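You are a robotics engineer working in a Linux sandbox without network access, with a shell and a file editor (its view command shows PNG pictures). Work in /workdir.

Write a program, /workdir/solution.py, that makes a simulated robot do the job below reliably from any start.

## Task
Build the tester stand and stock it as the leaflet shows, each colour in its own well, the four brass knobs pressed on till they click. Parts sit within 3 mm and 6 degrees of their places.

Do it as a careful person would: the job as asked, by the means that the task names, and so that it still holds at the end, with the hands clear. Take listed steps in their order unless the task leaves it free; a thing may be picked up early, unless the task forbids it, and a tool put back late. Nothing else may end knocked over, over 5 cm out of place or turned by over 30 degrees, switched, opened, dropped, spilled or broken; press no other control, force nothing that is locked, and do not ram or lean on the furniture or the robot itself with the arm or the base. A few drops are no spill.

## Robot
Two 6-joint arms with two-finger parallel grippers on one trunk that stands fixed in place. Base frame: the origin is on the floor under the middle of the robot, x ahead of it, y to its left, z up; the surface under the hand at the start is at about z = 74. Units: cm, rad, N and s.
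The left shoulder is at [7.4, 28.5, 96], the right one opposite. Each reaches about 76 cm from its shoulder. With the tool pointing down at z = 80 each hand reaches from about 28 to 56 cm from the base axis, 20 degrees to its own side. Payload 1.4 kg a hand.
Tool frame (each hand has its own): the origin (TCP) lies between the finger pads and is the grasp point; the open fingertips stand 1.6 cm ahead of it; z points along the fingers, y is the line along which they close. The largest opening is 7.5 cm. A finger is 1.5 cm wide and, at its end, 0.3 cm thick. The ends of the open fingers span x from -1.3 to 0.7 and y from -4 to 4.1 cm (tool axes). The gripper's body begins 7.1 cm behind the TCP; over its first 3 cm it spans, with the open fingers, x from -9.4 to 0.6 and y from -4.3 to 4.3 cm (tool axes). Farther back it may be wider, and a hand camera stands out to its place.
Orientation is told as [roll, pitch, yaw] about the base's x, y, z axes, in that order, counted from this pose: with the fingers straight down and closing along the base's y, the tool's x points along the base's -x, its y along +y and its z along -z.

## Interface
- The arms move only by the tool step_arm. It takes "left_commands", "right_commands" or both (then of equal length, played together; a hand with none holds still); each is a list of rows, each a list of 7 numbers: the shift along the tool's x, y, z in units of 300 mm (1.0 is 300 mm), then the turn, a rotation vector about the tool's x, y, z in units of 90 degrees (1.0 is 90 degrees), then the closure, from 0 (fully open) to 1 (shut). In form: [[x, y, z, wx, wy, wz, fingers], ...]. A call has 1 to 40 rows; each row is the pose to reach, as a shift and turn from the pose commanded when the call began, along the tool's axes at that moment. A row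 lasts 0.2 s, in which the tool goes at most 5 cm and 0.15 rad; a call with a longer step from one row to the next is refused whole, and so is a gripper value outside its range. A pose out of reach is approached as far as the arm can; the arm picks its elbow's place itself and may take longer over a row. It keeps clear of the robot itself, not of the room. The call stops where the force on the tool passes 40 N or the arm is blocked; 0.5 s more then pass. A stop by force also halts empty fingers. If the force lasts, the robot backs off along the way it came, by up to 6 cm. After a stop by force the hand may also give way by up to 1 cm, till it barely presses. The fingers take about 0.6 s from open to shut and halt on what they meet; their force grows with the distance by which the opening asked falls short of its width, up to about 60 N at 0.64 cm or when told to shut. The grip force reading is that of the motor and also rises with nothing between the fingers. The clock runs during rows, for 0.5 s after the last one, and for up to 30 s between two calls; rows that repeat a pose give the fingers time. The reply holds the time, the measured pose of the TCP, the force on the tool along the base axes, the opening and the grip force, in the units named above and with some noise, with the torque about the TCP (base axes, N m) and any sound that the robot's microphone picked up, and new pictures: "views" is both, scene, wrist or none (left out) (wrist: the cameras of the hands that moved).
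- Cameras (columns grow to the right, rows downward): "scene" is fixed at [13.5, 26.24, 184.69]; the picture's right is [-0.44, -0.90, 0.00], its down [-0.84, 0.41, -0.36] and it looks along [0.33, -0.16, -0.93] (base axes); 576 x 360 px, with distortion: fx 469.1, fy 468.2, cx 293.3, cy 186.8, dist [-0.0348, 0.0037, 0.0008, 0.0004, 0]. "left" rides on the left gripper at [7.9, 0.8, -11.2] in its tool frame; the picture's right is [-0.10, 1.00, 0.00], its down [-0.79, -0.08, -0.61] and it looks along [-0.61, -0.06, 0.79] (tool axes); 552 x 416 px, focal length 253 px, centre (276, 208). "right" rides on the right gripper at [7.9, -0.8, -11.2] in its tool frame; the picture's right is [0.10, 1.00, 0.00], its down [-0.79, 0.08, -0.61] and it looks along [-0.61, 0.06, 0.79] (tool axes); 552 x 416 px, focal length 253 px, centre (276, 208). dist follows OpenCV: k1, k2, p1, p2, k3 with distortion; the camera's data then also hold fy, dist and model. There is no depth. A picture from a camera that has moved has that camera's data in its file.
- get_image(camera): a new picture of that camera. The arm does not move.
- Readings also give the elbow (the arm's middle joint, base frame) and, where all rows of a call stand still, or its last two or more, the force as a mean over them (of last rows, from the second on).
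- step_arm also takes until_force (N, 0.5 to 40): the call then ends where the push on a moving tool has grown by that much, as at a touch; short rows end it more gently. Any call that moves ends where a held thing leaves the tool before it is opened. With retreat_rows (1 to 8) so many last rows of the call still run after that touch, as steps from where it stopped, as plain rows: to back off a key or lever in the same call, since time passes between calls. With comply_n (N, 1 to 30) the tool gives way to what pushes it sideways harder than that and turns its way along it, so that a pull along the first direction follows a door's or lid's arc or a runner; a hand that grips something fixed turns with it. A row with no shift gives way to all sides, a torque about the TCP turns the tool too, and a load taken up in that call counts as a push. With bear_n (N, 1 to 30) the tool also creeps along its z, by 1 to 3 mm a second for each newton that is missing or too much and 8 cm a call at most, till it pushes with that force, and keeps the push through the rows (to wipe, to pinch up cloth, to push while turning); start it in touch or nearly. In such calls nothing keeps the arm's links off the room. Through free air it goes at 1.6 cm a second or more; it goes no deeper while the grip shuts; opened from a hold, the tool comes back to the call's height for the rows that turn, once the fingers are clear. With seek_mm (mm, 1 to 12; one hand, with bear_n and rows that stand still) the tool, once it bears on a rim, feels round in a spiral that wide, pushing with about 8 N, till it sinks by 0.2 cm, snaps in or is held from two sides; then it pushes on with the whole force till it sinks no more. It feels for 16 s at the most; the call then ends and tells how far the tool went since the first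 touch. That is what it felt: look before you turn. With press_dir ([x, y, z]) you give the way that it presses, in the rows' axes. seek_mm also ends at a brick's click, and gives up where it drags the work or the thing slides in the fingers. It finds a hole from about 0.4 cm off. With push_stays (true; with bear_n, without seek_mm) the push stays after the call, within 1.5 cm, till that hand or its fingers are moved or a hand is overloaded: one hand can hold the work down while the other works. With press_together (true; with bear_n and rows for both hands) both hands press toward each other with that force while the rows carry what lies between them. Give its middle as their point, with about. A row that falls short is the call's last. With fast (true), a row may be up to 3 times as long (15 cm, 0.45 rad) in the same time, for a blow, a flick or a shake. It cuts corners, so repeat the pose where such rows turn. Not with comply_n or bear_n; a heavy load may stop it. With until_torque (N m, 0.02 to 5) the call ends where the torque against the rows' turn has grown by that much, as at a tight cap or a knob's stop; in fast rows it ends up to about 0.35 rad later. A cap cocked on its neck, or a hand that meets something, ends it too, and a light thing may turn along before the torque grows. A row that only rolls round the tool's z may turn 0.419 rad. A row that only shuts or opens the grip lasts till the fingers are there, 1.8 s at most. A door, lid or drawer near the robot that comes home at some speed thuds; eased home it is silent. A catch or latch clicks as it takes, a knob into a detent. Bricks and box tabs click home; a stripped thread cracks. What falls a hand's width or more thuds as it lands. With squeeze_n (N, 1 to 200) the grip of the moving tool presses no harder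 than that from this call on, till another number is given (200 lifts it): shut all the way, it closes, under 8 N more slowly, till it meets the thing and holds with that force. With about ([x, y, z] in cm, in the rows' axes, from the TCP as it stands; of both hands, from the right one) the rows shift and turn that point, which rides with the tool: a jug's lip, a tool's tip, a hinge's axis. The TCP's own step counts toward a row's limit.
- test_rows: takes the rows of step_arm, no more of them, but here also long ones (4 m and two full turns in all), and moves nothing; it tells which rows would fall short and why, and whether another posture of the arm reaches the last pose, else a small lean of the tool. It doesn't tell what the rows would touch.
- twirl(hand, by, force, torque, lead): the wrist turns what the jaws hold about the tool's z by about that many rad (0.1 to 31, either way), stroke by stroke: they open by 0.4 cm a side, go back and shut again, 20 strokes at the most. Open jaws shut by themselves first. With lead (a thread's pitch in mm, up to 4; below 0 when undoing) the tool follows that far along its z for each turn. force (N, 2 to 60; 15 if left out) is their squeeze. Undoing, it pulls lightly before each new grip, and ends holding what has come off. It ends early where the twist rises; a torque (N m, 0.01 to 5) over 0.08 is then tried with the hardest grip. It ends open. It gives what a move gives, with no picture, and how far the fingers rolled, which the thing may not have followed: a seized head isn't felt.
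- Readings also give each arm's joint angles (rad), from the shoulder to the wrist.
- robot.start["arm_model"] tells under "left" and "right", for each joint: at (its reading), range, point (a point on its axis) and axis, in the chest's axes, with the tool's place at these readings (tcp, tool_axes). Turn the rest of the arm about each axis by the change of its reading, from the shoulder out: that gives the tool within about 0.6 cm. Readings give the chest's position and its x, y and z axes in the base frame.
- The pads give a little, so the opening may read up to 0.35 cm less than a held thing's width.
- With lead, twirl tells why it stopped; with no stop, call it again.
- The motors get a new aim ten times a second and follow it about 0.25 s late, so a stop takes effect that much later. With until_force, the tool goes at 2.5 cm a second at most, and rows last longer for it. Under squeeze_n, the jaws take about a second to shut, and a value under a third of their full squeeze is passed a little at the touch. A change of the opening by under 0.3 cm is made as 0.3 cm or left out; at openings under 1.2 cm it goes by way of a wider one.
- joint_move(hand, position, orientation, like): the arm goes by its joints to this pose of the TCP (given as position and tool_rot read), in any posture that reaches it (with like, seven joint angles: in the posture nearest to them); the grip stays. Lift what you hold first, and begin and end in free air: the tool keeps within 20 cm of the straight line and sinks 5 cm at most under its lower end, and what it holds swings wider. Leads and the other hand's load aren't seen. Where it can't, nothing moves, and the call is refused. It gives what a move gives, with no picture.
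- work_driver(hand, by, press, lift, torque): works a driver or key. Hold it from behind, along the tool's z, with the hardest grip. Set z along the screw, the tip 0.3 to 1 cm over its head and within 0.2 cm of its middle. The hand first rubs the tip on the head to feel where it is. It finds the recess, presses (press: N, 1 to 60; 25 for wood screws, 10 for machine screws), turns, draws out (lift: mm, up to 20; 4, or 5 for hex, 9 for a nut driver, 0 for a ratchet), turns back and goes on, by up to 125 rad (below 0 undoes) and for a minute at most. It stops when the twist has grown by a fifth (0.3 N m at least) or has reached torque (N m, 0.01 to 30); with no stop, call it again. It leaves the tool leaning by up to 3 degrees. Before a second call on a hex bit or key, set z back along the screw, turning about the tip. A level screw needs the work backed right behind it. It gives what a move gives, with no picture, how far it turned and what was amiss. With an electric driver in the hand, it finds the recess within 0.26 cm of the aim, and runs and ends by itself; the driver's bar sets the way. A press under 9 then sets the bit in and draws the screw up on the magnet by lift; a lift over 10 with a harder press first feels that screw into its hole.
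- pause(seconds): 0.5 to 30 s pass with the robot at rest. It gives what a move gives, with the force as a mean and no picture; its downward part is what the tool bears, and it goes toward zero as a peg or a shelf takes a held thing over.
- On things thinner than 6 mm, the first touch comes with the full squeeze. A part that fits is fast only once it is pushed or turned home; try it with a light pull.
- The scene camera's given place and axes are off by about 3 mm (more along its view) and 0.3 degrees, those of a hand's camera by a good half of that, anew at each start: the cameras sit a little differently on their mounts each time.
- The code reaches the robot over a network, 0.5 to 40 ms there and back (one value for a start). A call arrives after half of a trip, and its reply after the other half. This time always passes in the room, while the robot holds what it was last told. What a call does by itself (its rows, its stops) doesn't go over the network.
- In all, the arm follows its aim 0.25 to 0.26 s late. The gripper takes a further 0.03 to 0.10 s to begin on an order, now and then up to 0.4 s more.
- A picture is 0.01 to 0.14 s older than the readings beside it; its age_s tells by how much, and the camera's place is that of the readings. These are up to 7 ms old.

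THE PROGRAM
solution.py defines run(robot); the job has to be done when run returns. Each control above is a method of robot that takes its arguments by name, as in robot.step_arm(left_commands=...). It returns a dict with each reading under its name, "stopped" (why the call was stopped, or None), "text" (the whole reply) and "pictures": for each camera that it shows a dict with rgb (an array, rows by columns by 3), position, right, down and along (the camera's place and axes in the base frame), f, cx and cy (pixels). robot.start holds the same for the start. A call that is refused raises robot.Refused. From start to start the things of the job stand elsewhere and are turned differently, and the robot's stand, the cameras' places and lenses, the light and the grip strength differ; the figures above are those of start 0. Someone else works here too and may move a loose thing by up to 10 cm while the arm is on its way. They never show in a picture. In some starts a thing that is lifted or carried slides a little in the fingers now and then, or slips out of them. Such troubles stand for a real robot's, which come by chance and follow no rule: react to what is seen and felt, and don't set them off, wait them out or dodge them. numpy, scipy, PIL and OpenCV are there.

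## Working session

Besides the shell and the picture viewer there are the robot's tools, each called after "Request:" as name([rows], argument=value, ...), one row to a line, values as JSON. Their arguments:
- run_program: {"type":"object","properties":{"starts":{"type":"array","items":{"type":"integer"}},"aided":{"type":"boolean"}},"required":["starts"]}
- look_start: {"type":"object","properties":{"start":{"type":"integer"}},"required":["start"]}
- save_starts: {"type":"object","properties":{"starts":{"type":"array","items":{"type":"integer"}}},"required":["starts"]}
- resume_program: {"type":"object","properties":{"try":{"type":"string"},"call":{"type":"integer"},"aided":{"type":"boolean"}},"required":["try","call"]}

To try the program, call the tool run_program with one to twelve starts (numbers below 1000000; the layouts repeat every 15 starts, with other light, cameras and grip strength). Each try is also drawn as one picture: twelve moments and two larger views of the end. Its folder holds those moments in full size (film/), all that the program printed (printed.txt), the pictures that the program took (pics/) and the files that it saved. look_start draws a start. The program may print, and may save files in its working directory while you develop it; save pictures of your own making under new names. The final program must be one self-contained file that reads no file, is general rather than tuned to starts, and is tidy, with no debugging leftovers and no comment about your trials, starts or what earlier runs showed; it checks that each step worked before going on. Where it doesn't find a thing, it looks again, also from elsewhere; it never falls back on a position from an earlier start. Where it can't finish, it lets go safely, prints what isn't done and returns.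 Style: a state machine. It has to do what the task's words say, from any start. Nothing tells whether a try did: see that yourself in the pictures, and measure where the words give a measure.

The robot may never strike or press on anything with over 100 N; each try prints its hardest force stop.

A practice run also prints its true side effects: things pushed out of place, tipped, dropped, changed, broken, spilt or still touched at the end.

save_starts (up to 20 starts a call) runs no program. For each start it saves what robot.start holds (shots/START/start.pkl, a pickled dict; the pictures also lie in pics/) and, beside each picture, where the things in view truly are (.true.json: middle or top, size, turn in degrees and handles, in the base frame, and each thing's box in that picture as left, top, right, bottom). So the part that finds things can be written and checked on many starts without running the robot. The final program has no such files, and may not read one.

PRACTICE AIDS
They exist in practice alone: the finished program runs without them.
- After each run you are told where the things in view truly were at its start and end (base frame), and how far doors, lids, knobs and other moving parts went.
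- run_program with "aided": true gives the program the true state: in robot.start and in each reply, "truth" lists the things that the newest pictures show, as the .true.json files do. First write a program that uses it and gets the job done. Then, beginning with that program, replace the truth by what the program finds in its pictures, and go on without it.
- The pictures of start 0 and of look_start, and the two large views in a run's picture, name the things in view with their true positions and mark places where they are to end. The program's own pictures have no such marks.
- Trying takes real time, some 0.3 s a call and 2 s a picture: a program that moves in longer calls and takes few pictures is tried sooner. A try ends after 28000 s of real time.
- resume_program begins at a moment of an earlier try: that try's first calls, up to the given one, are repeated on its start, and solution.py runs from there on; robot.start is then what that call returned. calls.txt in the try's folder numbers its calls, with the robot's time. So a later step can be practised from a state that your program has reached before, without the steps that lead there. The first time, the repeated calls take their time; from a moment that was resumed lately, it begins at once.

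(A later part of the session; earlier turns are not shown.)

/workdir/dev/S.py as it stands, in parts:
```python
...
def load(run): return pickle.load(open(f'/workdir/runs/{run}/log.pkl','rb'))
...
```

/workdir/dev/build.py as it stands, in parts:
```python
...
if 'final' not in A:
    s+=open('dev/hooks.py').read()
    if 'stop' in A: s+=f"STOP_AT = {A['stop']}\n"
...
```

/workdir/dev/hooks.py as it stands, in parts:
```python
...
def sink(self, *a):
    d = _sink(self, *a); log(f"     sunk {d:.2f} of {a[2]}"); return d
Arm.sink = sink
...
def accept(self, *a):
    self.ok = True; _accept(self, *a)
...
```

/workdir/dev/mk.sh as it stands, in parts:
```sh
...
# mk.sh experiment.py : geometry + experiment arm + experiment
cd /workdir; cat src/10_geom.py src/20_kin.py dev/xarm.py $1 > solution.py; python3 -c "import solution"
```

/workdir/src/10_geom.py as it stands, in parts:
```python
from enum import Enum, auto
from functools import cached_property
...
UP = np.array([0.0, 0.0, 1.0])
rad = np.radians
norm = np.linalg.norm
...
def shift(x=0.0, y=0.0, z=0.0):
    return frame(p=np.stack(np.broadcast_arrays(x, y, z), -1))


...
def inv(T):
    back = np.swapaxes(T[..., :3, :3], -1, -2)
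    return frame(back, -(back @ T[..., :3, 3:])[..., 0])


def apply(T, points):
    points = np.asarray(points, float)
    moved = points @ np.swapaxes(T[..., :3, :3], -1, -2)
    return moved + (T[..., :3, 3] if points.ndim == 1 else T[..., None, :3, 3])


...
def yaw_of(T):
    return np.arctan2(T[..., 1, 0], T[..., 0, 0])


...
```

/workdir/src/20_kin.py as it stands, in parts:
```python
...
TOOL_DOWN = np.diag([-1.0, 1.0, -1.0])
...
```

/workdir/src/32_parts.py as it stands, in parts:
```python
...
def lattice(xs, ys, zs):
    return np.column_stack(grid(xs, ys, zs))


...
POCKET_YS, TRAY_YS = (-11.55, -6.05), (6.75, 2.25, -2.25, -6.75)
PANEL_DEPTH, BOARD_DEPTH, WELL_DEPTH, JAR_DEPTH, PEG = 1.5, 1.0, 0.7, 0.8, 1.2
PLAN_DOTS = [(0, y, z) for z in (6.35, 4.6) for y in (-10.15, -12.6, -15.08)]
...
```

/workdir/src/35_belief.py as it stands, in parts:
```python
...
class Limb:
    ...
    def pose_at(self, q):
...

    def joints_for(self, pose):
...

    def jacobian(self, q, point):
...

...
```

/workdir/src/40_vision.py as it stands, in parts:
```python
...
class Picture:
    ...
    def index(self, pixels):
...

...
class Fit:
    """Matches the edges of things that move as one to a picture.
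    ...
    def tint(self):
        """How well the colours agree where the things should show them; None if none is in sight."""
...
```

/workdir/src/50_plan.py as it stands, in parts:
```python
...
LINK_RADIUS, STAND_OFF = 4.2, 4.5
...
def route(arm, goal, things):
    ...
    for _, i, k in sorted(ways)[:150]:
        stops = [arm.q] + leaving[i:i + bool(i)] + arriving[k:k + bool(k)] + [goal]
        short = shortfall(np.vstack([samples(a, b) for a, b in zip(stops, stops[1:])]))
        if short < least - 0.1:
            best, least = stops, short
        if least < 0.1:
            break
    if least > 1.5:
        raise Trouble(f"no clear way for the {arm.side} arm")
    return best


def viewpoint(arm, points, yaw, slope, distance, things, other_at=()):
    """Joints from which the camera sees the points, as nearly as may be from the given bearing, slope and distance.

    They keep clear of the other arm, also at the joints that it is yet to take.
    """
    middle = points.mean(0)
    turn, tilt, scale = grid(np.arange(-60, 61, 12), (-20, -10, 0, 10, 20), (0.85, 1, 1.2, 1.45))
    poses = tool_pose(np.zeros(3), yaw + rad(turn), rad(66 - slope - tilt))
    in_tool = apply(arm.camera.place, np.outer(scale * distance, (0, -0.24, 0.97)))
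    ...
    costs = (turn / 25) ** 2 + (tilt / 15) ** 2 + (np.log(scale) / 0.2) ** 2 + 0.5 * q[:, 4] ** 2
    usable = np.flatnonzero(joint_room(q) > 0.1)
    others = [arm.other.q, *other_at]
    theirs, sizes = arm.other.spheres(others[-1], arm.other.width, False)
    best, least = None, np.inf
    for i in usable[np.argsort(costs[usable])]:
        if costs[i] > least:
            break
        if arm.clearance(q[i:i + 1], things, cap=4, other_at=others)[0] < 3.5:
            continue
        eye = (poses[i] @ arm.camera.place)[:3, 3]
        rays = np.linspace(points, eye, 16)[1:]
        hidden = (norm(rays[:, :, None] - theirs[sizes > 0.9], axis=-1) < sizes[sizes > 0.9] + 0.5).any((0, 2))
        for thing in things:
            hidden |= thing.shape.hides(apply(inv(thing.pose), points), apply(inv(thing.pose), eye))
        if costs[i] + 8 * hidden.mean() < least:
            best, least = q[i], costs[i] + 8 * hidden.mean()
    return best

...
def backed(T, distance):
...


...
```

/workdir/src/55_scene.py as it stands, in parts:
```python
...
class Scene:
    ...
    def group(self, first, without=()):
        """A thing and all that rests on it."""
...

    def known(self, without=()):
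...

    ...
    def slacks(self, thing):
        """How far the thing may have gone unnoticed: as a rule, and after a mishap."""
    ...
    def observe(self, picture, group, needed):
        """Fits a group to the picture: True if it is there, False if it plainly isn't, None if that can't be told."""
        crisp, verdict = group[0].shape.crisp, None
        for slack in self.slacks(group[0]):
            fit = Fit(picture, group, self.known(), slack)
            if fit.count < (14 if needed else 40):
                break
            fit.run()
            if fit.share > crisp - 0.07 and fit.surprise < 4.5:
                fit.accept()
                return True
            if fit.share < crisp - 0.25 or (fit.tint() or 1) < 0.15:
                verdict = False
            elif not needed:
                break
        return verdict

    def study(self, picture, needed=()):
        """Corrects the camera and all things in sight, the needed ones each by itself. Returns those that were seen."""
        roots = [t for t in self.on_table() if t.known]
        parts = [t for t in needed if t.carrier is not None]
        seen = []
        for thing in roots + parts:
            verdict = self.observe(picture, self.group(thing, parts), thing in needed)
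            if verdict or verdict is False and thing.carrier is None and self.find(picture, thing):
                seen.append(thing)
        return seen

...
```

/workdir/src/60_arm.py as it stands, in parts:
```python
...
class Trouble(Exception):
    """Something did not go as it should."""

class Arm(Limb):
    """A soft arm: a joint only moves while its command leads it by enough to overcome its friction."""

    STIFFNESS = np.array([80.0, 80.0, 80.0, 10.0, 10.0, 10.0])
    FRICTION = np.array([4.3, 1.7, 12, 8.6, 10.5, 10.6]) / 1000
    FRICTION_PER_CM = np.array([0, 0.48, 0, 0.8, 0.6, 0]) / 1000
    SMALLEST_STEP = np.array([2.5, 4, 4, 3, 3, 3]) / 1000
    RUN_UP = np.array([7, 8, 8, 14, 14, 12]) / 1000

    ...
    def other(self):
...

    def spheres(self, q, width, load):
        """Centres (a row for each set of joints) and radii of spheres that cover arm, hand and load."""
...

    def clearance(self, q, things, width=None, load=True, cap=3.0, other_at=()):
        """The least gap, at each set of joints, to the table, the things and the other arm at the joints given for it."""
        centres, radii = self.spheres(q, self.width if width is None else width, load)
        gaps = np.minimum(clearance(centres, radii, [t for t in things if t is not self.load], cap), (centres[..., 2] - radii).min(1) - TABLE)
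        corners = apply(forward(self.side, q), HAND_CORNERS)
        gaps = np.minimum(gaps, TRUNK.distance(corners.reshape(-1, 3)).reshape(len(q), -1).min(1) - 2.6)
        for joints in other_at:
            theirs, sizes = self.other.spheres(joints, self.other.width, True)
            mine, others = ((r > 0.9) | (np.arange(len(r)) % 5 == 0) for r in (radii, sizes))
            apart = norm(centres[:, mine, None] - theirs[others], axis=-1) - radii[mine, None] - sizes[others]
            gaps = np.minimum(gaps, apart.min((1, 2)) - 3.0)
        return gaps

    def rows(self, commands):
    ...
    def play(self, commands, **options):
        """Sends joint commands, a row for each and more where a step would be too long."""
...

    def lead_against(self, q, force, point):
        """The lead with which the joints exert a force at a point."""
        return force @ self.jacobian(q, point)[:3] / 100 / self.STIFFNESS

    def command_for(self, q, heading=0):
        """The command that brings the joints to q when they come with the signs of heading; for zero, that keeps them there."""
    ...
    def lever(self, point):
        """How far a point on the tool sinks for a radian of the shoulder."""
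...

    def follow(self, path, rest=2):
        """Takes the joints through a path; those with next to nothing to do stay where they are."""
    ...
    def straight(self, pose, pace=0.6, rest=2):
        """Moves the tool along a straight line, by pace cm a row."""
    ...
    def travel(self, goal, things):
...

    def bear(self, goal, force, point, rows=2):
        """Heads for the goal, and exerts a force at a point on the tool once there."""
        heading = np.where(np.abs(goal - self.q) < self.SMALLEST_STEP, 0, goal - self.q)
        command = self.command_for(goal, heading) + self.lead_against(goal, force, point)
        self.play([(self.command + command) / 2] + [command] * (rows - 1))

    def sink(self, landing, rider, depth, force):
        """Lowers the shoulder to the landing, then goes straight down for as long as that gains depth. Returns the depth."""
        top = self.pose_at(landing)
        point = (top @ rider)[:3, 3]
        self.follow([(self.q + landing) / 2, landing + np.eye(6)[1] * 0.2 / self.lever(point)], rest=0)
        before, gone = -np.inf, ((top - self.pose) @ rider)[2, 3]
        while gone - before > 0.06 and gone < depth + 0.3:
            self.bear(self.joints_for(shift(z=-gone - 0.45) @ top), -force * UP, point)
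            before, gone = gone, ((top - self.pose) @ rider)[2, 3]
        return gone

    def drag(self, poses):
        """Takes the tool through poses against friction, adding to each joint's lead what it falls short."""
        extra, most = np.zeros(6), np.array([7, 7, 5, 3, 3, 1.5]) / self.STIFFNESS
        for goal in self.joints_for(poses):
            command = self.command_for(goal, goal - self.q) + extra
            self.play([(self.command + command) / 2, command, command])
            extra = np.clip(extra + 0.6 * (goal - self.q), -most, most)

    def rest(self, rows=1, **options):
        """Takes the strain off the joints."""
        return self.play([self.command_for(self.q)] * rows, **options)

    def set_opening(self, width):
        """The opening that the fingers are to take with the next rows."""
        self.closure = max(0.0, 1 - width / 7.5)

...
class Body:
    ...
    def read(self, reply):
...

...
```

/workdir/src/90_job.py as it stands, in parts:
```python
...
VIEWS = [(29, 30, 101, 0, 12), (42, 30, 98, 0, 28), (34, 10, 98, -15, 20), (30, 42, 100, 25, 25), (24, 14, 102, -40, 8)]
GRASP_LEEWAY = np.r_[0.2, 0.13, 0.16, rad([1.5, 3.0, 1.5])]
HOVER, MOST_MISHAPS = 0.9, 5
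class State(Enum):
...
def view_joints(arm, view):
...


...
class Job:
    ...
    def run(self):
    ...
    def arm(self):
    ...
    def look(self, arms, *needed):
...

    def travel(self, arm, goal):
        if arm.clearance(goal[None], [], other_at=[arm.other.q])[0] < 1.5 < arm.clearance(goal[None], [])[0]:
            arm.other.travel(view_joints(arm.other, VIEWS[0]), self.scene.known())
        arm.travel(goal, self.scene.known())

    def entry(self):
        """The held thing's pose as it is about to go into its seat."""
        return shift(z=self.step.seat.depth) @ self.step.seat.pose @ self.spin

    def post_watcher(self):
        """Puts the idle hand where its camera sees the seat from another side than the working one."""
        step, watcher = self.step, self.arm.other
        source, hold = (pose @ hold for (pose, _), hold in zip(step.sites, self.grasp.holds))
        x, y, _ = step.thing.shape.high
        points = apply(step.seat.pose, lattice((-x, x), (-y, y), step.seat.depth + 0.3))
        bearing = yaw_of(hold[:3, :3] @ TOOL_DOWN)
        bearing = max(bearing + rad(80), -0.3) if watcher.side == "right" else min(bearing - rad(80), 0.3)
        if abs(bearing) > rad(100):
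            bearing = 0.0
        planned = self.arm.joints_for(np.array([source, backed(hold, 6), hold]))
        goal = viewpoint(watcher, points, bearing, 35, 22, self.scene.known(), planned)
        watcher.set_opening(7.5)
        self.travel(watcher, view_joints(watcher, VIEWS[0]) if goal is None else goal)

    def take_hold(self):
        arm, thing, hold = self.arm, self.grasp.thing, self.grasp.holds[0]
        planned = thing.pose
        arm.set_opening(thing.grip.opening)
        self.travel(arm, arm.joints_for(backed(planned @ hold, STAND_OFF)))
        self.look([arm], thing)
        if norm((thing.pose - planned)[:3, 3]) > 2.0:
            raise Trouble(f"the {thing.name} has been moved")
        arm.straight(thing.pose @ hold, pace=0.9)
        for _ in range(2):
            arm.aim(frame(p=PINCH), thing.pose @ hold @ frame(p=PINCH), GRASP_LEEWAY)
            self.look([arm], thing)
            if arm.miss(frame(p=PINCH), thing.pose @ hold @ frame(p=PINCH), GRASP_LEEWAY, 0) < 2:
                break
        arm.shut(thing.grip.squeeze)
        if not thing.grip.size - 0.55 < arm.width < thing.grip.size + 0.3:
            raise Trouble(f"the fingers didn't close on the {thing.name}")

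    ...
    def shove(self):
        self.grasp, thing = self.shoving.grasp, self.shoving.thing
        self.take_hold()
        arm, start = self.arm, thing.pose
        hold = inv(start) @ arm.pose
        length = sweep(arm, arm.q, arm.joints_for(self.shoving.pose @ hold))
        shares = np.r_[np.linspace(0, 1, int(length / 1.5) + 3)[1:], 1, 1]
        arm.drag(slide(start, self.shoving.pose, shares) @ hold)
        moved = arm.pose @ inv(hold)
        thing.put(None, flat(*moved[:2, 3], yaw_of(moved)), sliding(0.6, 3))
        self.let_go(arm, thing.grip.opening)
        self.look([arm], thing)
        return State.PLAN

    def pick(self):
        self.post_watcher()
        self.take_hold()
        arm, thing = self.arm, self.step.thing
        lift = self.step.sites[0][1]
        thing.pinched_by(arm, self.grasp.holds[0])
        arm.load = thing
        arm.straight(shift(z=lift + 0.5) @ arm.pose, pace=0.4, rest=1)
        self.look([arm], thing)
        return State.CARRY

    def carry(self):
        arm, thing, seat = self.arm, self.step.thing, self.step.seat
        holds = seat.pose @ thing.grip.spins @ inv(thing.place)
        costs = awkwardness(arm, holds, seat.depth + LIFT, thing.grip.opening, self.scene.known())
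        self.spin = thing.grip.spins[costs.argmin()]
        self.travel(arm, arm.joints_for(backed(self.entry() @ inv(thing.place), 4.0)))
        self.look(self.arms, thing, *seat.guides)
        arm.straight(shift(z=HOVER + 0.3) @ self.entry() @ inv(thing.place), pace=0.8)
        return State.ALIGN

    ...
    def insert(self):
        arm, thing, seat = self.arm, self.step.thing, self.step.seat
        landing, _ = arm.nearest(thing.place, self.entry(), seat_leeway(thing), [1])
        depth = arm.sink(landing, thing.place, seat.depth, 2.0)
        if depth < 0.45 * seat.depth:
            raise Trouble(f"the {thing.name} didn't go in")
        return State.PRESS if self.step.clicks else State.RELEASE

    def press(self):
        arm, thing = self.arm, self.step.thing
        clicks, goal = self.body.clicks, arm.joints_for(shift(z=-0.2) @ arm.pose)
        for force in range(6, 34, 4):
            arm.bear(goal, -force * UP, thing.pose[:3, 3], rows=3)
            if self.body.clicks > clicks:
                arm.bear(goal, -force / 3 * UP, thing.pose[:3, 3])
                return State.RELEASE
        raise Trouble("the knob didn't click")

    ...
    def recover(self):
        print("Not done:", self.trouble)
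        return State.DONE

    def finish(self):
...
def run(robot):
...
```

```bash
cd /workdir && python3 - <<'EOF'
p='src/60_arm.py'; s=open(p).read()
s=s.replace('''    def lead_against(self, q, force, point):
        """The lead with which the joints exert a force at a point."""
        return force @ self.jacobian(q, point)[:3] / 100 / self.STIFFNESS
''','''    def lead_against(self, q, force, point, torque=(0, 0, 0)):
        """The lead with which the joints exert a force at a point, and a torque in N cm."""
        return np.r_[force, torque] @ self.jacobian(q, point) / 100 / self.STIFFNESS
''')
i=s.index('    def bear('); j=s.index('    def drag(')
s=s[:i]+'''    def bear(self, goal, force, point, rows=2):
        """Heads for the goal, and presses down with a force at a point on the tool once there."""
        heading = np.where(np.abs(goal - self.q) < self.SMALLEST_STEP, 0, goal - self.q)
        command = self.command_for(goal, heading) + self.lead_against(goal, -force * UP, point)
        self.play([(self.command + command) / 2] + [command] * (rows - 1))

    def wiggle(self, goal, force, point, sideways, arm_length):
        """Presses down while a sideways force goes round and a twist goes to and fro."""
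        command = self.command_for(goal, np.eye(6)[1]) + self.lead_against(goal, -force * UP, point)
        leads = [self.lead_against(goal, sideways * np.array([np.cos(a), np.sin(a), 0]), point, sideways * arm_length * np.sin(0.75 * a) * UP)
                 for a in np.arange(12) * np.pi / 3]
        self.play([command + lead for lead in leads] + [command] * 2)

    def sink(self, landing, depth):
        """Lowers the load to the landing and on into its seat, wiggling it where it stalls. Returns how deep it went."""
        def gone():
            return ((top - self.pose) @ self.load.place)[2, 3]

        top, stalls = self.pose_at(landing), 0
        point = (top @ self.load.place)[:3, 3]
        self.follow([(self.q + landing) / 2, landing + np.eye(6)[1] * 0.2 / self.lever(point)], rest=0)
        while gone() < depth + 0.3 and stalls < (4 if gone() < depth - min(0.3, 0.4 * depth) else 1):
            before, goal = gone(), self.joints_for(shift(z=-gone() - 0.45) @ top)
            if stalls:
                self.wiggle(goal, 2.5, point, 1.2 + 0.8 * stalls, 3 + 0.6 * self.load.shape.high[:2].max())
            else:
                self.bear(goal, 2.0, point)
            stalls = 0 if gone() - before > (0.15 if stalls else 0.06) else stalls + 1
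        return gone()

'''+s[j:]
s=s.replace('''        for joints in other_at:
            theirs, sizes = self.other.spheres(joints, self.other.width, True)
            mine, others = ((r > 0.9) | (np.arange(len(r)) % 5 == 0) for r in (radii, sizes))
            apart = norm(centres[:, mine, None] - theirs[others], axis=-1) - radii[mine, None] - sizes[others]
            gaps = np.minimum(gaps, apart.min((1, 2)) - 3.0)
        return gaps
''','''        return gaps if other_at is None else np.minimum(gaps, self.gap_to_other(q, other_at))

    def gap_to_other(self, q, other_at):
        """The room, at each set of joints, beyond what the robot keeps between its arms; it keeps more round the wrists and links."""
        (mine, radii), (theirs, sizes) = self.spheres(q, self.width, True), self.other.spheres(other_at, self.other.width, True)
        a, b = ((r > 0.9) | (np.arange(len(r)) % 5 == 0) for r in (radii, sizes))
        return (norm(mine[:, a, None] - theirs[b], axis=-1) - 1.5 * (radii[a, None] + sizes[b])).min((1, 2)) - 3.0
''')
s=s.replace("cap=3.0, other_at=()):","cap=3.0, other_at=None):")
open(p,'w').write(s)

p='src/50_plan.py'; s=open(p).read()
s=s.replace("other_at=[arm.other.q]","other_at=arm.other.q")
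s=s.replace("def viewpoint(arm, points, yaw, slope, distance, things, other_at=()):","def viewpoint(arm, points, yaw, slope, distance, things, other_at=()):")
s=s.replace("""        if arm.clearance(q[i:i + 1], things, cap=4, other_at=others)[0] < 3.5:
            continue
""","""        if min(arm.gap_to_other(q[i:i + 1], joints)[0] for joints in others) < 2.0 or arm.clearance(q[i:i + 1], things, cap=4)[0] < 3.5:
            continue
""")
open(p,'w').write(s)

p='src/32_parts.py'; s=open(p).read()
s=s.replace("JAR_DEPTH, PEG = 1.5,","JAR_DEPTH, PEG = 1.6,")
open(p,'w').write(s)

p='src/55_scene.py'; s=open(p).read()
i=s.index("        crisp, verdict = group[0].shape.crisp, None"); j=s.index("    def study(")
s=s[:i]+'''        crisp = group[0].shape.crisp
        usual, mishap = (Fit(picture, group, self.known(), slack) for slack in self.slacks(group[0]))
        if usual.count < (14 if needed else 40):
            return None
        best = usual.run()
        if usual.surprise > 4.5 or usual.share < crisp - (0.07 if needed else 0.2):
            mishap.run()
            if usual.surprise > 4.5 or mishap.share > max(usual.share + 0.15, crisp - 0.07):
                best = mishap
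        if best.surprise < 4.5 and best.share > crisp - (0.18 if needed and best is usual else 0.07):
            best.accept()
            return True
        return False if best.share < crisp - 0.25 or (best.tint() or 1) < 0.15 else None

'''+s[j:]
open(p,'w').write(s)

p='src/90_job.py'; s=open(p).read()
i=s.index("    def travel(self, arm, goal):"); j=s.index("    def take_hold(")
s=s[:i]+'''    def travel(self, arm, goal):
        """Takes an arm to the goal, after parking the other one if it is in the way."""
        way = np.linspace(arm.q, goal, 10)[1:]
        if arm.gap_to_other(way, arm.other.q).min() < 3:
            posts = [view_joints(arm.other, view) for view in PARKS]
            arm.other.travel(max(posts, key=lambda post: min(arm.gap_to_other(way, post).min(), 5)), self.scene.known())
        arm.travel(goal, self.scene.known())

    def entry(self):
        """The held thing's pose as it is about to go into its seat."""
        return shift(z=self.step.seat.depth) @ self.step.seat.pose @ self.spin

    def post_watcher(self):
        """Puts the idle hand, if it can get there, where its camera sees the seat from another side than the working one."""
        step, watcher = self.step, self.arm.other
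        hold = step.seat.pose @ self.spin @ inv(step.thing.place)
        x, y, _ = step.thing.shape.high
        points = apply(step.seat.pose, lattice((-x, x), (-y, y), step.seat.depth + 0.3))
        bearing = yaw_of(hold[:3, :3] @ TOOL_DOWN)
        bearing = max(bearing + rad(80), -0.3) if watcher.side == "right" else min(bearing - rad(80), 0.3)
        if abs(bearing) > rad(100):
            bearing = 0.0
        planned = self.arm.joints_for(np.array([backed(hold, STAND_OFF), hold]))
        goal = viewpoint(watcher, points, bearing, 35, 23, self.scene.known(), planned)
        if goal is not None:
            watcher.set_opening(7.5)
            with suppress(NoWay):
                watcher.travel(goal, self.scene.known())

'''+s[j:]
s=s.replace("""        self.post_watcher()
        self.take_hold()""","""        self.take_hold()""")
s=s.replace("""        self.look(self.arms, thing, *seat.guides)
        arm.straight(""","""        self.post_watcher()
        planned = seat.pose
        self.look(self.arms, thing, *seat.guides)
        if norm((seat.pose - planned)[:3, 3]) > 1.5:
            return State.CARRY
        arm.straight(""")
s=s.replace("""        depth = arm.sink(landing, thing.place, seat.depth, 2.0)
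        if depth < 0.45 * seat.depth:
            raise Trouble(f"the {thing.name} didn't go in")
""","""        depth = arm.sink(landing, seat.depth)
        if depth < 0.55 * seat.depth:
            raise Trouble(f"the {thing.name} didn't go in")
""")
s=s.replace("arm.bear(goal, -force * UP, thing","arm.bear(goal, force, thing").replace("arm.bear(goal, -force / 3 * UP, thing","arm.bear(goal, force / 3, thing")
s=s.replace("""        print("Not done:", self.trouble)
        return State.DONE
""","""        if self.step and self.step.mishaps < 2 and self.arm.load and self.arm.width > self.step.thing.grip.size - 0.55:
            self.step.mishaps += 1
            self.arm.rest()
            self.arm.straight(shift(z=1.5) @ self.arm.pose)
            self.look(self.arms, self.step.thing)
            return State.CARRY
        print("Not done:", self.trouble)
        return State.DONE
""")
s=s.replace("""GRASP_LEEWAY =""","""PARKS = [VIEWS[0], VIEWS[3], (22, 52, 102, 50, 20)]
GRASP_LEEWAY =""")
open(p,'w').write(s)

p='src/10_geom.py'; s=open(p).read()
s=s.replace("from enum import","from contextlib import suppress\nfrom enum import")
open(p,'w').write(s)
p='src/60_arm.py'; s=open(p).read()
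s=s.replace('''class Arm(Limb):''','''class NoWay(Trouble):
    """A move was given up before it began."""


class Arm(Limb):''')
open(p,'w').write(s)
p='src/50_plan.py'; s=open(p).read()
s=s.replace('raise Trouble(f"no clear way','raise NoWay(f"no clear way')
open(p,'w').write(s)
p='dev/hooks.py'; s=open(p).read()
s=s.replace('of {a[2]}','of {a[1]}')
open(p,'w').write(s)
EOF
grep -n "other_at" src/*.py; python3 dev/build.py stop=8
```

```text
src/50_plan.py:73:        return (np.minimum(wanted, 2.8) - arm.clearance(path, things, other_at=arm.other.q)).max()
src/50_plan.py:75:    first, last = arm.clearance(np.array([arm.q, goal]), things, other_at=arm.other.q) - 0.1
src/50_plan.py:92:def viewpoint(arm, points, yaw, slope, distance, things, other_at=()):
src/50_plan.py:105:    others = [arm.other.q, *other_at]
src/60_arm.py:46:    def clearance(self, q, things, width=None, load=True, cap=3.0, other_at=None):
src/60_arm.py:52:        return gaps if other_at is None else np.minimum(gaps, self.gap_to_other(q, other_at))
src/60_arm.py:54:    def gap_to_other(self, q, other_at):
src/60_arm.py:56:        (mine, radii), (theirs, sizes) = self.spheres(q, self.width, True), self.other.spheres(other_at, self.other.width, True)
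1955 lines
```

Request:
run_program(starts=[6,2,3,8], aided=true)

```text
start 6: the program ran to its end; ended at 190 s after 84 calls; force stops 1, the hardest at 40 N; side effects: tester sign is still touched; picture: runs/022_start6/film.png
truly, at the start (base frame, cm): tester stand base middle [45.4, -2.8, 75.2], turned -91.0 degrees; stepped side panel middle [64.0, 20.0, 80.2], turned -91.0 degrees; stepped side panel middle [63.9, 14.5, 80.2], turned -91.0 degrees; plain shelf middle [35.9, 31.2, 74.7], turned -100.0 degrees; slotted shelf middle [51.8, 34.0, 74.7], turned -87.0 degrees; name board middle [62.6, 30.3, 80.6], turned -91.0 degrees; pink tester middle [47.0, -29.7, 78.1], turned 108.0 degrees; purple tester middle [33.3, -22.3, 78.1], turned -101.0 degrees; red tester middle [45.7, -38.5, 78.1], turned 172.0 degrees; green tester middle [33.6, -38.2, 78.1], turned -11.0 degrees; orange tester middle [40.7, -24.4, 78.1], turned 84.0 degrees; blue tester middle [40.0, -30.4, 78.1], turned -36.0 degrees; blotter holder middle [58.2, -26.8, 78.8], turned -79.0 degrees; blotter holder middle [59.0, -31.3, 78.8], turned -79.0 degrees; blotter holder middle [59.9, -35.7, 78.8], turned -79.0 degrees; blotter holder middle [60.8, -40.1, 78.8], turned -79.0 degrees
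truly, at the end (base frame, cm): tester stand base middle [45.4, -2.8, 75.2], turned -91.0 degrees; stepped side panel middle [64.0, 20.0, 80.2], turned -91.0 degrees; stepped side panel middle [48.2, -15.3, 80.4], turned -91.0 degrees; plain shelf middle [35.9, 31.2, 74.7], turned -100.0 degrees; slotted shelf middle [51.8, 34.0, 74.7], turned -87.0 degrees; name board middle [62.3, 30.5, 80.7], turned -91.0 degrees; pink tester middle [47.0, -29.7, 78.1], turned 108.0 degrees; purple tester middle [33.3, -22.3, 78.1], turned -101.0 degrees; red tester middle [45.7, -38.5, 78.1], turned 172.0 degrees; green tester middle [33.6, -38.2, 78.1], turned -11.0 degrees; orange tester middle [40.7, -24.4, 78.1], turned 84.0 degrees; blue tester middle [40.0, -30.4, 78.1], turned -36.0 degrees; blotter holder middle [58.2, -26.8, 78.8], turned -79.0 degrees; blotter holder middle [59.0, -31.3, 78.8], turned -79.0 degrees; blotter holder middle [59.9, -35.7, 78.8], turned -79.0 degrees; blotter holder middle [60.8, -40.1, 78.8], turned -79.0 degrees
Not done: the left arm stopped in row 2 (left hand): the force on the tool passed its limit at 40 N (the readings are from after the stop); the commanded pose is now the measured one

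start 2: the program ran to its end; ended at 346 s after 163 calls; force stops 0; side effects: none; picture: runs/022_start2/film.png
truly, at the start (base frame, cm): tester stand base middle [46.2, 0.9, 75.2], turned -83.0 degrees; stepped side panel middle [63.9, 29.4, 80.2], turned -79.0 degrees; stepped side panel middle [65.0, 24.0, 80.2], turned -79.0 degrees; plain shelf middle [28.4, 34.0, 74.7], turned -118.0 degrees; slotted shelf middle [49.0, 36.6, 74.7], turned -90.0 degrees; name board middle [60.5, 39.2, 80.6], turned -79.0 degrees; pink tester middle [48.1, -25.4, 78.1], turned 112.0 degrees; purple tester middle [33.4, -20.3, 78.1], turned -86.0 degrees; red tester middle [51.2, -36.9, 78.1], turned -168.0 degrees; green tester middle [29.4, -32.5, 78.1], turned -13.0 degrees; orange tester middle [48.1, -19.2, 78.1], turned 75.0 degrees; blue tester middle [41.6, -22.1, 78.1], turned -40.0 degrees; blotter holder middle [61.4, -21.6, 78.8], turned -87.0 degrees; blotter holder middle [61.6, -26.1, 78.8], turned -87.0 degrees; blotter holder middle [61.9, -30.6, 78.8], turned -87.0 degrees; blotter holder middle [62.2, -35.1, 78.8], turned -87.0 degrees
truly, at the end (base frame, cm): tester stand base middle [46.2, 0.9, 75.2], turned -83.0 degrees; stepped side panel middle [47.7, 13.7, 80.4], turned -83.0 degrees; stepped side panel middle [50.7, -11.1, 80.4], turned -83.0 degrees; plain shelf middle [46.3, 1.0, 80.1], turned -83.0 degrees; slotted shelf middle [51.8, 1.6, 84.5], turned -83.0 degrees; name board middle [60.5, 39.2, 80.6], turned -79.0 degrees; pink tester middle [48.1, -25.4, 78.1], turned 112.0 degrees; purple tester middle [33.4, -20.3, 78.1], turned -86.0 degrees; red tester middle [51.2, -36.9, 78.1], turned -168.0 degrees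; green tester middle [29.4, -32.5, 78.1], turned -13.0 degrees; orange tester middle [48.1, -19.2, 78.1], turned 75.0 degrees; blue tester middle [41.6, -22.1, 78.1], turned -40.0 degrees; blotter holder middle [61.4, -21.6, 78.8], turned -87.0 degrees; blotter holder middle [61.6, -26.1, 78.8], turned -87.0 degrees; blotter holder middle [61.9, -30.6, 78.8], turned -87.0 degrees; blotter holder middle [62.2, -35.1, 78.8], turned -87.0 degrees
Not done: the knob isn't to be seen

start 3: the program ran to its end; ended at 463 s after 212 calls; force stops 0; side effects: tester low is still touched; picture: runs/022_start3/film.png
truly, at the start (base frame, cm): tester stand base middle [50.6, -7.6, 75.2], turned -92.0 degrees; stepped side panel middle [67.1, 17.4, 80.2], turned -80.0 degrees; stepped side panel middle [68.1, 12.0, 80.2], turned -80.0 degrees; plain shelf middle [34.5, 25.5, 74.7], turned -117.0 degrees; slotted shelf middle [50.6, 27.0, 74.7], turned -80.0 degrees; name board middle [63.9, 27.3, 80.6], turned -80.0 degrees; pink tester middle [48.7, -35.1, 78.1], turned 96.0 degrees; purple tester middle [34.3, -22.8, 78.1], turned -94.0 degrees; red tester middle [46.3, -42.0, 78.1], turned 165.0 degrees; green tester middle [28.6, -36.4, 78.1], turned -14.0 degrees; orange tester middle [45.6, -27.8, 78.1], turned 64.0 degrees; blue tester middle [42.9, -35.8, 78.1], turned -68.0 degrees; blotter holder middle [58.9, -32.3, 78.8], turned -88.0 degrees; blotter holder middle [59.0, -36.8, 78.8], turned -88.0 degrees; blotter holder middle [59.2, -41.3, 78.8], turned -88.0 degrees; blotter holder middle [59.3, -45.8, 78.8], turned -88.0 degrees
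truly, at the end (base frame, cm): tester stand base middle [50.6, -7.6, 75.2], turned -92.0 degrees; stepped side panel middle [54.0, 4.7, 80.4], turned -92.0 degrees; stepped side panel middle [53.2, -20.3, 80.4], turned -92.0 degrees; plain shelf middle [51.6, -7.1, 84.4], turned -91.0 degrees; slotted shelf middle [50.6, 27.0, 74.7], turned -80.0 degrees; name board middle [63.9, 27.3, 80.6], turned -80.0 degrees; pink tester middle [48.7, -35.1, 78.1], turned 96.0 degrees; purple tester middle [34.3, -22.8, 78.1], turned -94.0 degrees; red tester middle [46.3, -42.0, 78.1], turned 165.0 degrees; green tester middle [28.6, -36.4, 78.1], turned -14.0 degrees; orange tester middle [45.6, -27.8, 78.1], turned 64.0 degrees; blue tester middle [42.9, -35.8, 78.1], turned -68.0 degrees; blotter holder middle [58.9, -32.3, 78.8], turned -88.0 degrees; blotter holder middle [59.0, -36.8, 78.8], turned -88.0 degrees; blotter holder middle [59.2, -41.3, 78.8], turned -88.0 degrees; blotter holder middle [59.3, -45.8, 78.8], turned -88.0 degrees
Not done: the right arm stopped in row 5 (right hand): the arm was blocked; the commanded pose is now the measured one

start 8: the program ran to its end; ended at 423 s after 202 calls; force stops 0; side effects: tester low is still touched; picture: runs/022_start8/film.png
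truly, at the start (base frame, cm): tester stand base middle [47.0, -8.1, 75.2], turned -87.0 degrees; stepped side panel middle [65.0, 20.3, 80.2], turned -77.0 degrees; stepped side panel middle [66.3, 14.9, 80.2], turned -77.0 degrees; plain shelf middle [34.5, 26.2, 74.7], turned -99.0 degrees; slotted shelf middle [48.3, 27.9, 74.7], turned -91.0 degrees; name board middle [61.3, 30.0, 80.6], turned -77.0 degrees; pink tester middle [48.9, -35.4, 78.1], turned 99.0 degrees; purple tester middle [32.1, -23.4, 78.1], turned -58.0 degrees; red tester middle [48.7, -41.5, 78.1], turned -162.0 degrees; green tester middle [28.0, -32.1, 78.1], turned 39.0 degrees; orange tester middle [41.7, -28.1, 78.1], turned 82.0 degrees; blue tester middle [39.5, -35.4, 78.1], turned -34.0 degrees; blotter holder middle [62.3, -29.3, 78.8], turned -85.0 degrees; blotter holder middle [62.6, -33.8, 78.8], turned -85.0 degrees; blotter holder middle [63.0, -38.2, 78.8], turned -85.0 degrees; blotter holder middle [63.4, -42.7, 78.8], turned -85.0 degrees
truly, at the end (base frame, cm): tester stand base middle [47.0, -8.1, 75.2], turned -87.0 degrees; stepped side panel middle [49.2, 4.6, 80.4], turned -87.0 degrees; stepped side panel middle [50.6, -20.4, 80.4], turned -87.0 degrees; plain shelf middle [47.8, -7.4, 84.4], turned -86.0 degrees; slotted shelf middle [48.3, 27.9, 74.7], turned -91.0 degrees; name board middle [61.3, 30.0, 80.6], turned -77.0 degrees; pink tester middle [48.9, -35.4, 78.1], turned 99.0 degrees; purple tester middle [32.1, -23.4, 78.1], turned -58.0 degrees; red tester middle [48.7, -41.5, 78.1], turned -162.0 degrees; green tester middle [28.0, -32.1, 78.1], turned 39.0 degrees; orange tester middle [41.7, -28.1, 78.1], turned 82.0 degrees; blue tester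 middle [39.5, -35.4, 78.1], turned -34.0 degrees; blotter holder middle [62.6, -33.8, 78.8], turned -85.0 degrees; blotter holder middle [63.0, -38.2, 78.8], turned -85.0 degrees; blotter holder middle [63.4, -42.7, 78.8], turned -85.0 degrees; brass knob middle [57.9, -29.7, 76.7], turned -85.0 degrees
Not done: the right arm stopped in row 5 (right hand): the arm was blocked; the commanded pose is now the measured one
```

```bash
cd /workdir; tail -22 runs/022_start6/log.txt | cut -c1-200; echo; grep -E "==|sunk|error|cost|shove left" runs/022_start2/log.txt | tail -32 | cut -c1-150; tail -8 runs/022_start2/log.txt | cut -c1-250
```

```text
== c70 t157 PLAN side panel (19)
     left cost 0.7 pinch [3.4 0.  7.6] pitch 30 cpu 0.1 
== c70 t157 PICK side panel (19)
  c71 164.7 l travel.follow n28 dq[796 -48 -12  61 534 644] p[66.39 19.   87.46] w2.65 F[11.6, -2.4, 1.0] 
   pic c72 l: !rack 0.83/163/5.5; side pa 0.92/131/1.5 [ 0.2 -0.7 -0.2  0.3  0.   0.3]
      true [18.2  23.12  6.2 ] z[74.6, 85.8] yaw0 est [19.08 23.31  6.2 ] yaw0.4
  c73 168.0 l straight.follow n8 dq[  14  157 -115  -28   13   20] p[68.01 19.4  82.5 ] w2.65 F[-9.2, 1.0, -1.1] 
  c74 app 012345 left[  1 -12  -2  -2  -1  -4] [ 2.6 -0.1  7.6] drift[  2 -12  -2  -9   0  -1]
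  c75 app 123 left[  0 -29  10   9   1   1] [-0.4  0.  13. ] drift[  2 -18   2  -5   0  -1]
  c76 app 123 left[ -1 -21  24 -20   1   0] [ 1.6 -0.8  5.5] drift[  2 -24   9 -13   0  -1]
  c77 app 123 left[  0  14 -27   3   0  -1] [ 3.8 -0.8  0.6] drift[  2 -19   2 -12   0  -1]
  c78 app 3 left[  0   1 -24  14   2   1] [ 2.5 -0.6  6.3] drift[  2 -19   2  -6   0  -1]
  c79 app 123 left[  0  10 -22   8  -2   0] [ 2.  -0.1  0.9] drift[  2 -14  -4  -3   0  -1]
   pic c80 l: rack 0.86/152/3.9; side pa 0.81/138/1.9 [ 1.2 -0.6 -0.2  0.   0.4 -0.5]
      true [18.2  23.12  6.2 ] z[74.6, 85.8] yaw0 est [19.19 23.28  6.2 ] yaw0.2
     miss 4.2 [-5.2 -3.3  3.2  0.3 -0.6 -0.2] h0.03
  c81 app 012345 left[ -1  12 -30   3   0   5] [ 4.6 -1.5  2.9] drift[  1  -9 -11  -1   1   1]
  c82 app 0345 left[ -1  -1 -20  10   2   3] [ 2.3 -1.4  6.2] drift[  1  -9 -11   3   2   2]
  c83 app 123 left[  0  10 -43  12  -2  -2] [ 5.9 -1.1  7.3] drift[  1  -5 -17   8   2   2]
  c84 189.7 l approach n9 dq[-1  1 -1 -5 -2 -1] p[67.73 19.59 82.06] w2.65 F[3.5, -1.5, 0.2] stopped in row 2 (left hand): the force on the tool passed its limit at 40 N (the readings are from after t
== c84 t190 RECOVER side panel (19) TROUBLE the left arm stopped in row 2 (left hand): the force on the tool passed its limit at 40 N (the readings are from after the stop); the commanded pose is now 
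== end c84 t190

== c61 t154 ALIGN side panel (19)
== c65 t161 INSERT side panel (19)
     sunk 1.50 of 1.6
== c69 t165 RELEASE side panel (19)
     error side panel [-0.2 -0.4  0.2 -0.   0.2 -0. ] [0.05 0.2 ]
== c73 t170 PLAN plain shelf (18)
     left cost 0.4 pinch [0.  0.  1.3] pitch 5 cpu 0.9 shove plain shelf [ 16.2 -31.   -0.    0.    0.    0. ]
== c73 t170 SHOVE plain shelf (18)
     shove left [-0.3 -1.5  0.  -0.  -0.   0.1]
== c89 t196 PLAN plain shelf (18)
     right cost 0.7 pinch [0.  0.  1.3] pitch 40 cpu 0.0 
== c89 t196 PICK plain shelf (18)
== c98 t216 CARRY plain shelf (18)
== c102 t232 ALIGN plain shelf (18)
== c107 t240 INSERT plain shelf (18)
     sunk 2.31 of 2.2
== c113 t247 RELEASE plain shelf (18)
     error plain shelf [ 0.4  0.4  0.   0.1  0.2 -0.1] [0.06 0.24]
== c117 t251 PLAN slotted shelf (17)
     left cost 1.2 pinch [0.  0.  1.3] pitch 25 cpu 0.0 
== c117 t251 PICK slotted shelf (17)
== c126 t274 CARRY slotted shelf (17)
== c130 t287 ALIGN slotted shelf (17)
== c149 t322 INSERT slotted shelf (17)
     sunk 2.25 of 2.2
== c156 t330 RELEASE slotted shelf (17)
     error slotted shelf [-0.6  0.4 -0.1 -0.1  0.3 -0.1] [0.07 0.28]
== c160 t334 PLAN knob (16)
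     right cost 0.5 pinch [0.  0.  1.3] pitch 40 cpu 0.2 
== c160 t334 PICK knob (16)
== c163 t346 RECOVER knob (16) TROUBLE the knob isn't to be seen
== end c163 t346
     error slotted shelf [-0.6  0.4 -0.1 -0.1  0.3 -0.1] [0.07 0.28]
== c160 t334 PLAN knob (16)
     right cost 0.5 pinch [0.  0.  1.3] pitch 40 cpu 0.2 
== c160 t334 PICK knob (16)
  c161 340.6 l travel.follow n23 dq[  494 -1207  1267   -19  -351  -901] p[ 28.89  29.82 101.08] w7.42 F[3.1, -1.1, 3.1] 
  c162 344.9 r travel.follow n18 dq[-495  520 -361   43 -156 -189] p[ 55.77 -22.21  81.59] w3.04 F[-6.5, -1.3, 1.8] 
== c163 t346 RECOVER knob (16) TROUBLE the knob isn't to be seen
== end c163 t346
```

```bash
cd /workdir && sed -n '/PLAN plain/,$p' runs/022_start8/log.txt | grep -v " app " | cut -c1-210 | head -75
```

```text
== c112 t235 PLAN plain shelf (18)
     right cost 0.8 pinch [0.  0.  1.3] pitch 40 cpu 0.0 
== c112 t235 PICK plain shelf (18)
  c113 241.0 l travel.follow n24 dq[1196 -785  -29 1078  590  612] p[29.81 41.71 99.76] w2.63 F[0.4, -0.6, -3.2] 
  c114 246.3 r travel.follow n23 dq[ 702  483 -347 -538  240  748] p[34.38 24.29 79.66] w6.8 F[-4.6, -9.4, 1.1] 
   pic c115 r: plain s 0.94/177/1.0 [-0.8 -0.4  0.6  0.1  0.2  0. ]
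      true [-10.69  34.91   0.7 ] z[74.0, 75.4] yaw-12 est [-10.47  35.04   0.7 ] yaw-11.8
  c116 249.2 r straight.follow n7 dq[   8  143 -122  -27    5    7] p[34.79 25.78 75.64] w6.8 F[-3.4, -7.6, 1.6] 
   pic c118 r: plain s 0.89/177/0.5 [-0.3  0.   0.1  0.1  0.  -0. ]
      true [-10.69  34.91   0.7 ] z[74.0, 75.4] yaw-12 est [-10.47  35.04   0.7 ] yaw-11.8
     miss 1.5 [-2.3 -0.7 -1.   0.8 -0.2 -0.2] h-0.22
  c119 253.8 r shut.rest n6 dq[-1 -2  2 -1  3  0] p[34.61 25.8  75.56] w4.93 F[0.3, 0.2, 0.3] 
  c120 255.3 r straight.follow n5 dq[ -2 -17  -4  26  -1  -1] p[34.55 25.71 76.39] w4.93 F[1.3, 1.8, -4.2] 
   pic c121 r: plain s 0.86/154/1.2 [ 0.  -0.3 -0.8  0.1 -0.2 -0.1]
      true [-10.79  34.81   1.4 ] z[74.6, 76.2] yaw-12 est [-10.58  34.93   1.46] yaw-11.8
== c121 t256 CARRY plain shelf (18)
  c122 263.0 r travel.follow n28 dq[-768 -571  581  462 -414 -992] p[ 47.57 -10.41  86.95] w4.93 F[-7.4, -2.9, -1.2] 
  c123 269.0 l travel.follow n26 dq[-1406   541   148 -1050  -419  -403] p[35.52 -2.38 87.79] w7.5 F[-4.2, 5.3, 0.3] 
   pic c124 l: plain s 0.84/148/0.8 [-0.3  0.9  0.1 -0.2 -0.5 -0. ]; side pa 0.77/108/0.4 [ 0.1 -0.4 -0.1 -0.2 -0.1 -0.4]; side pa 0.90/142/0.3 [ 0.2  0.2  0.   0.2 -0.1 -0. ]
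   pic c124 r: plain s 0.85/154/0.8 [ 0.2 -0.3  0.2  0.1 -0.3 -0.1]; side pa 1.00/22/0.5 [ 0.1  0.1  0.2  0.  -0.   0. ]
      true [ 0.31 -1.82 12.  ] z[85.1, 87.0] yaw0 est [ 0.4  -1.72 12.06] yaw-0.5
  c125 272.0 r straight.follow n6 dq[ 32  43  36 -97  -2  35] p[47.45 -8.76 84.5 ] w4.93 F[0.9, -1.2, 1.7] 
== c125 t272 ALIGN plain shelf (18)
   pic c131 l: plain s 0.93/203/0.8 [ 0.7 -0.7  0.1 -0.1 -0.2 -0. ]; side pa 0.82/97/0.7 [ 0.3 -0.1 -0.1 -0.2  0.1 -0.2]; side pa 0.91/130/0.3 [ 0.   0.1  0.2  0.1 -0.1 -0. ]
   pic c131 r: plain s 0.81/154/0.7 [ 0.1 -0.1  0.2  0.1 -0.2 -0.1]; side pa 1.00/16/0.5 [ 0.2 -0.1 -0.   0.  -0.  -0. ]
      true [ 0.3  -0.02  9.4 ] z[82.6, 84.2] yaw0 est [0.36 0.02 9.43] yaw0.0
     miss 2.3 [ 1.3  0.7 -0.  -0.1 -1.   0. ] h1.12
   pic c142 l: plain s 0.89/204/0.5 [ 1.   0.1 -0.  -0.1 -0.1  0. ]; side pa 0.81/99/1.2 [ 0.5  0.1 -0.1 -0.2  0.1 -0.1]; side pa 0.87/133/1.0 [-0.1  0.2  0.2 -0.1 -0.   0.1]
   pic c142 r: plain s 0.84/154/0.4 [ 0.  -0.1  0.1  0.1 -0.1 -0. ]; side pa 0.94/16/0.4 [ 0.1 -0.   0.1  0.   0.  -0. ]
      true [0.31 0.18 9.3 ] z[82.5, 84.1] yaw0 est [0.37 0.11 9.35] yaw-0.1
     miss 1.7 [ 1.  -0.1 -0.   0.  -0.7  0.1] h1.04
   pic c144 l: plain s 0.91/204/0.5 [ 0.5 -0.  -0.3 -0.1 -0.   0.1]; side pa 0.80/101/1.2 [ 0.4 -0.   0.2 -0.2  0.2 -0.1]; side pa 0.86/130/0.6 [-0.   0.1  0.2 -0.   0.   0.1]
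   pic c144 r: plain s 0.86/154/0.3 [ 0.  -0.2  0.1  0.1 -0.1 -0. ]; side pa 0.94/16/0.6 [ 0.2 -0.   0.1  0.   0.  -0. ]
      true [0.31 0.18 9.3 ] z[82.5, 84.1] yaw0 est [0.39 0.11 9.36] yaw-0.0
     miss 1.4 [ 0.9 -0.1 -0.   0.  -0.5  0.1] h1.04
== c144 t306 INSERT plain shelf (18)
  c145 307.2 r sink.follow n2 dq[-1 23 -1 -8 -1 -1] p[47.45 -8.46 83.36] w4.93 F[-1.6, -0.3, 1.4] 
  c146 308.1 r sink.bear n2 dq[-1  3  4 -6  0  1] p[47.48 -8.49 83.18] w4.93 F[-2.5, -0.5, 5.6] 
  c147 309.0 r sink.bear n2 dq[ 1  1 -1  0  0 -1] p[47.46 -8.49 83.14] w4.93 F[0.9, -0.9, 7.1] 
  c148 312.4 r wiggle n14 dq[ 2 -1  0 -2  1  4] p[47.46 -8.4  83.15] w4.93 F[2.2, 0.0, 6.8] 
  c149 315.7 r wiggle n14 dq[-2  1 -2  3  1 -1] p[47.47 -8.41 83.17] w4.93 F[1.0, 0.3, 6.8] 
  c150 319.0 r wiggle n14 dq[-4  1  1  1 -4 -3] p[47.45 -8.43 83.14] w4.93 F[-5.8, -1.9, 5.3] 
     sunk 0.09 of 2.2
== c150 t319 RECOVER plain shelf (18) TROUBLE the plain shelf didn't go in
  c151 319.7 r recover.rest n1 dq[ 0 -2 -3  3 -1  0] p[47.44 -8.4  83.2 ] w4.93 F[-5.0, -0.8, 0.0] 
  c152 321.2 r straight.follow n5 dq[  2 -10 -16  26   2   3] p[47.49 -8.38 83.98] w4.93 F[-0.2, 0.0, -5.1] 
   pic c153 l: plain s 0.90/215/0.9 [ 0.6 -0.4 -0.8 -0.2 -0.1 -0. ]
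   pic c153 r: plain s 0.84/154/0.3 [-0.  -0.1  0.1  0.  -0.1  0. ]
      true [0.31 0.18 9.  ] z[82.3, 83.7] yaw0 est [0.36 0.13 9.04] yaw-0.1
== c153 t322 CARRY plain shelf (18)
  c154 326.7 l travel.follow n19 dq[ 944 -460 -265 1338  417  371] p[ 28.78  29.91 100.85] w7.5 F[-0.2, -1.0, -3.2] 
  c155 329.6 r travel.follow n11 dq[-31 -53 -31  86  -2 -43] p[47.83 -9.67 87.04] w4.93 F[-7.7, -1.0, -1.0] 
  c156 334.5 l travel.follow n21 dq[-892  514    1 -962 -311 -385] p[36.74 -2.9  89.96] w7.5 F[-5.3, 5.3, -0.9] 
   pic c157 l: plain s 0.94/130/1.1 [ 1.2  0.3  0.2 -0.2 -0.   0. ]; side pa 0.85/88/0.7 [-0.2 -0.4 -0.  -0.1 -0.1 -0.2]; side pa 0.80/97/0.7 [-0.1 -0.2 -0.   0.  -0.   0.1]
   pic c157 r: plain s 0.88/154/0.8 [ 0.  -0.1  0.   0.3 -0.1  0. ]; side pa 1.00/24/0.3 [ 0.2  0.   0.   0.   0.  -0. ]
      true [ 0.75 -1.04 12.2 ] z[85.4, 86.9] yaw1 est [ 0.75 -1.09 12.22] yaw0.3
  c158 337.4 r straight.follow n6 dq[ 21  29  29 -94   7  39] p[48.41 -8.81 85.34] w4.93 F[2.6, -1.7, 6.2] 
== c158 t337 ALIGN plain shelf (18)
   pic c169 l: plain s 0.93/158/3.8 [ 3.2 -0.1  1.9 -1.3 -0.3  0.3]; side pa 0.80/84/0.4 [-0.  -0.1 -0.1 -0.  -0.1 -0.1]; side pa 0.75/99/1.6 [-0.4  0.5 -0.2 -0.1 -0.   0.3]
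   pic c169 r: base 0.98/84/3.6; rack 0.93/288/3.3; plain s 0.88/154/1.3 [ 0.1 -0.   0.1 -0.4 -0.1  0.1]; side pa 0.69/26/2.2 [-0.7  0.2  0.1 -0.1 -0.2  0.1]
      true [ 1.82  0.41 10.4 ] z[83.5, 85.3] yaw1 est [ 1.9   0.4  10.45] yaw0.1
     miss inf [-11.9  -2.1   0.3   0.4   1.4  -0.1] h2.13
   pic c180 l: !plain s 0.95/154/5.4 [ 3.3  1.3  4.  -1.4 -0.4  0.4]; plain s 0.92/154/1.5 [ 2.3  1.1  4.7 -2.1 -1.  -0.7]; side pa 0.75/84/0.8 [-0.3 -0.2 -0.2 -0.  -0.1 -0.1]; side pa 0.73/108/1.4 [-0.4  0.4 -
   pic c180 r: !rack 0.88/294/4.8; rack 0.89/293/4.1; plain s 0.85/155/2.7 [ 0.1 -0.6 -2.8  0.6 -0.4  0.7]; side pa 0.90/20/1.5 [-1.7  0.3  0.2  0.   0.1  0.2]
      true [ 1.13  0.54 10.4 ] z[83.6, 85.2] yaw1 est [ 1.19  0.52 10.44] yaw0.2
     miss inf [-4.6 -3.3  0.1  0.7  0.3 -0.1] h2.13
   pic c191 l: !plain s 0.61/150/4.0 [ 2.6  1.1  4.3 -0.9 -0.3  0.4]; plain s 0.95/138/1.8 [ 2.9  1.1  6.  -2.  -0.9  0.1]; side pa 0.74/85/0.9 [-0.2 -0.3 -0.1 -0.  -0.1 -0.1]; side pa 0.81/110/1.0 [-0.3  0.3 -
   pic c191 r: !rack 0.89/306/5.4; rack 0.88/308/4.5; plain s 0.85/154/3.7 [-0.5 -0.2 -4.1  0.6 -0.3 -0.2]; side pa 0.85/20/0.8 [-0.4 -0.  -0.2 -0.   0.1  0.1]
      true [ 0.94  0.75 10.4 ] z[83.5, 85.2] yaw1 est [ 1.05  0.65 10.39] yaw0.6
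     miss inf [-3.3 -4.7  0.1  0.5  0.2 -0.5] h2.08
  c200 419.8 r approach n7 dq[ -2 -19 -14  -3 -10  -1] p[48.44 -7.98 85.88] w4.93 F[-1.1, -0.2, 4.8] stopped in row 7 (right hand): the arm was blocked; the commanded pose is now the measured one
== c200 t420 RECOVER plain shelf (18) TROUBLE the right arm stopped in row 7 (right hand): the arm was blocked; the commanded pose is now the measured one
  c201 421.2 r recover.rest n4 dq[ 1 17 10 10  8 -2] p[47.84 -8.19 84.88] w4.93 F[1.1, 0.6, 25.5] 
  c202 423.2 r straight.follow n5 dq[ -2 -13 -22   5 -11   2] p[48.4  -7.9  85.94] w4.93 F[0.4, -0.7, 2.3] stopped in row 5 (right hand): the arm was blocked; the commanded pose is now the measured one
== c202 t423 RECOVER plain shelf (18) TROUBLE the right arm stopped in row 5 (right hand): the arm was blocked; the commanded pose is now the measured one
```

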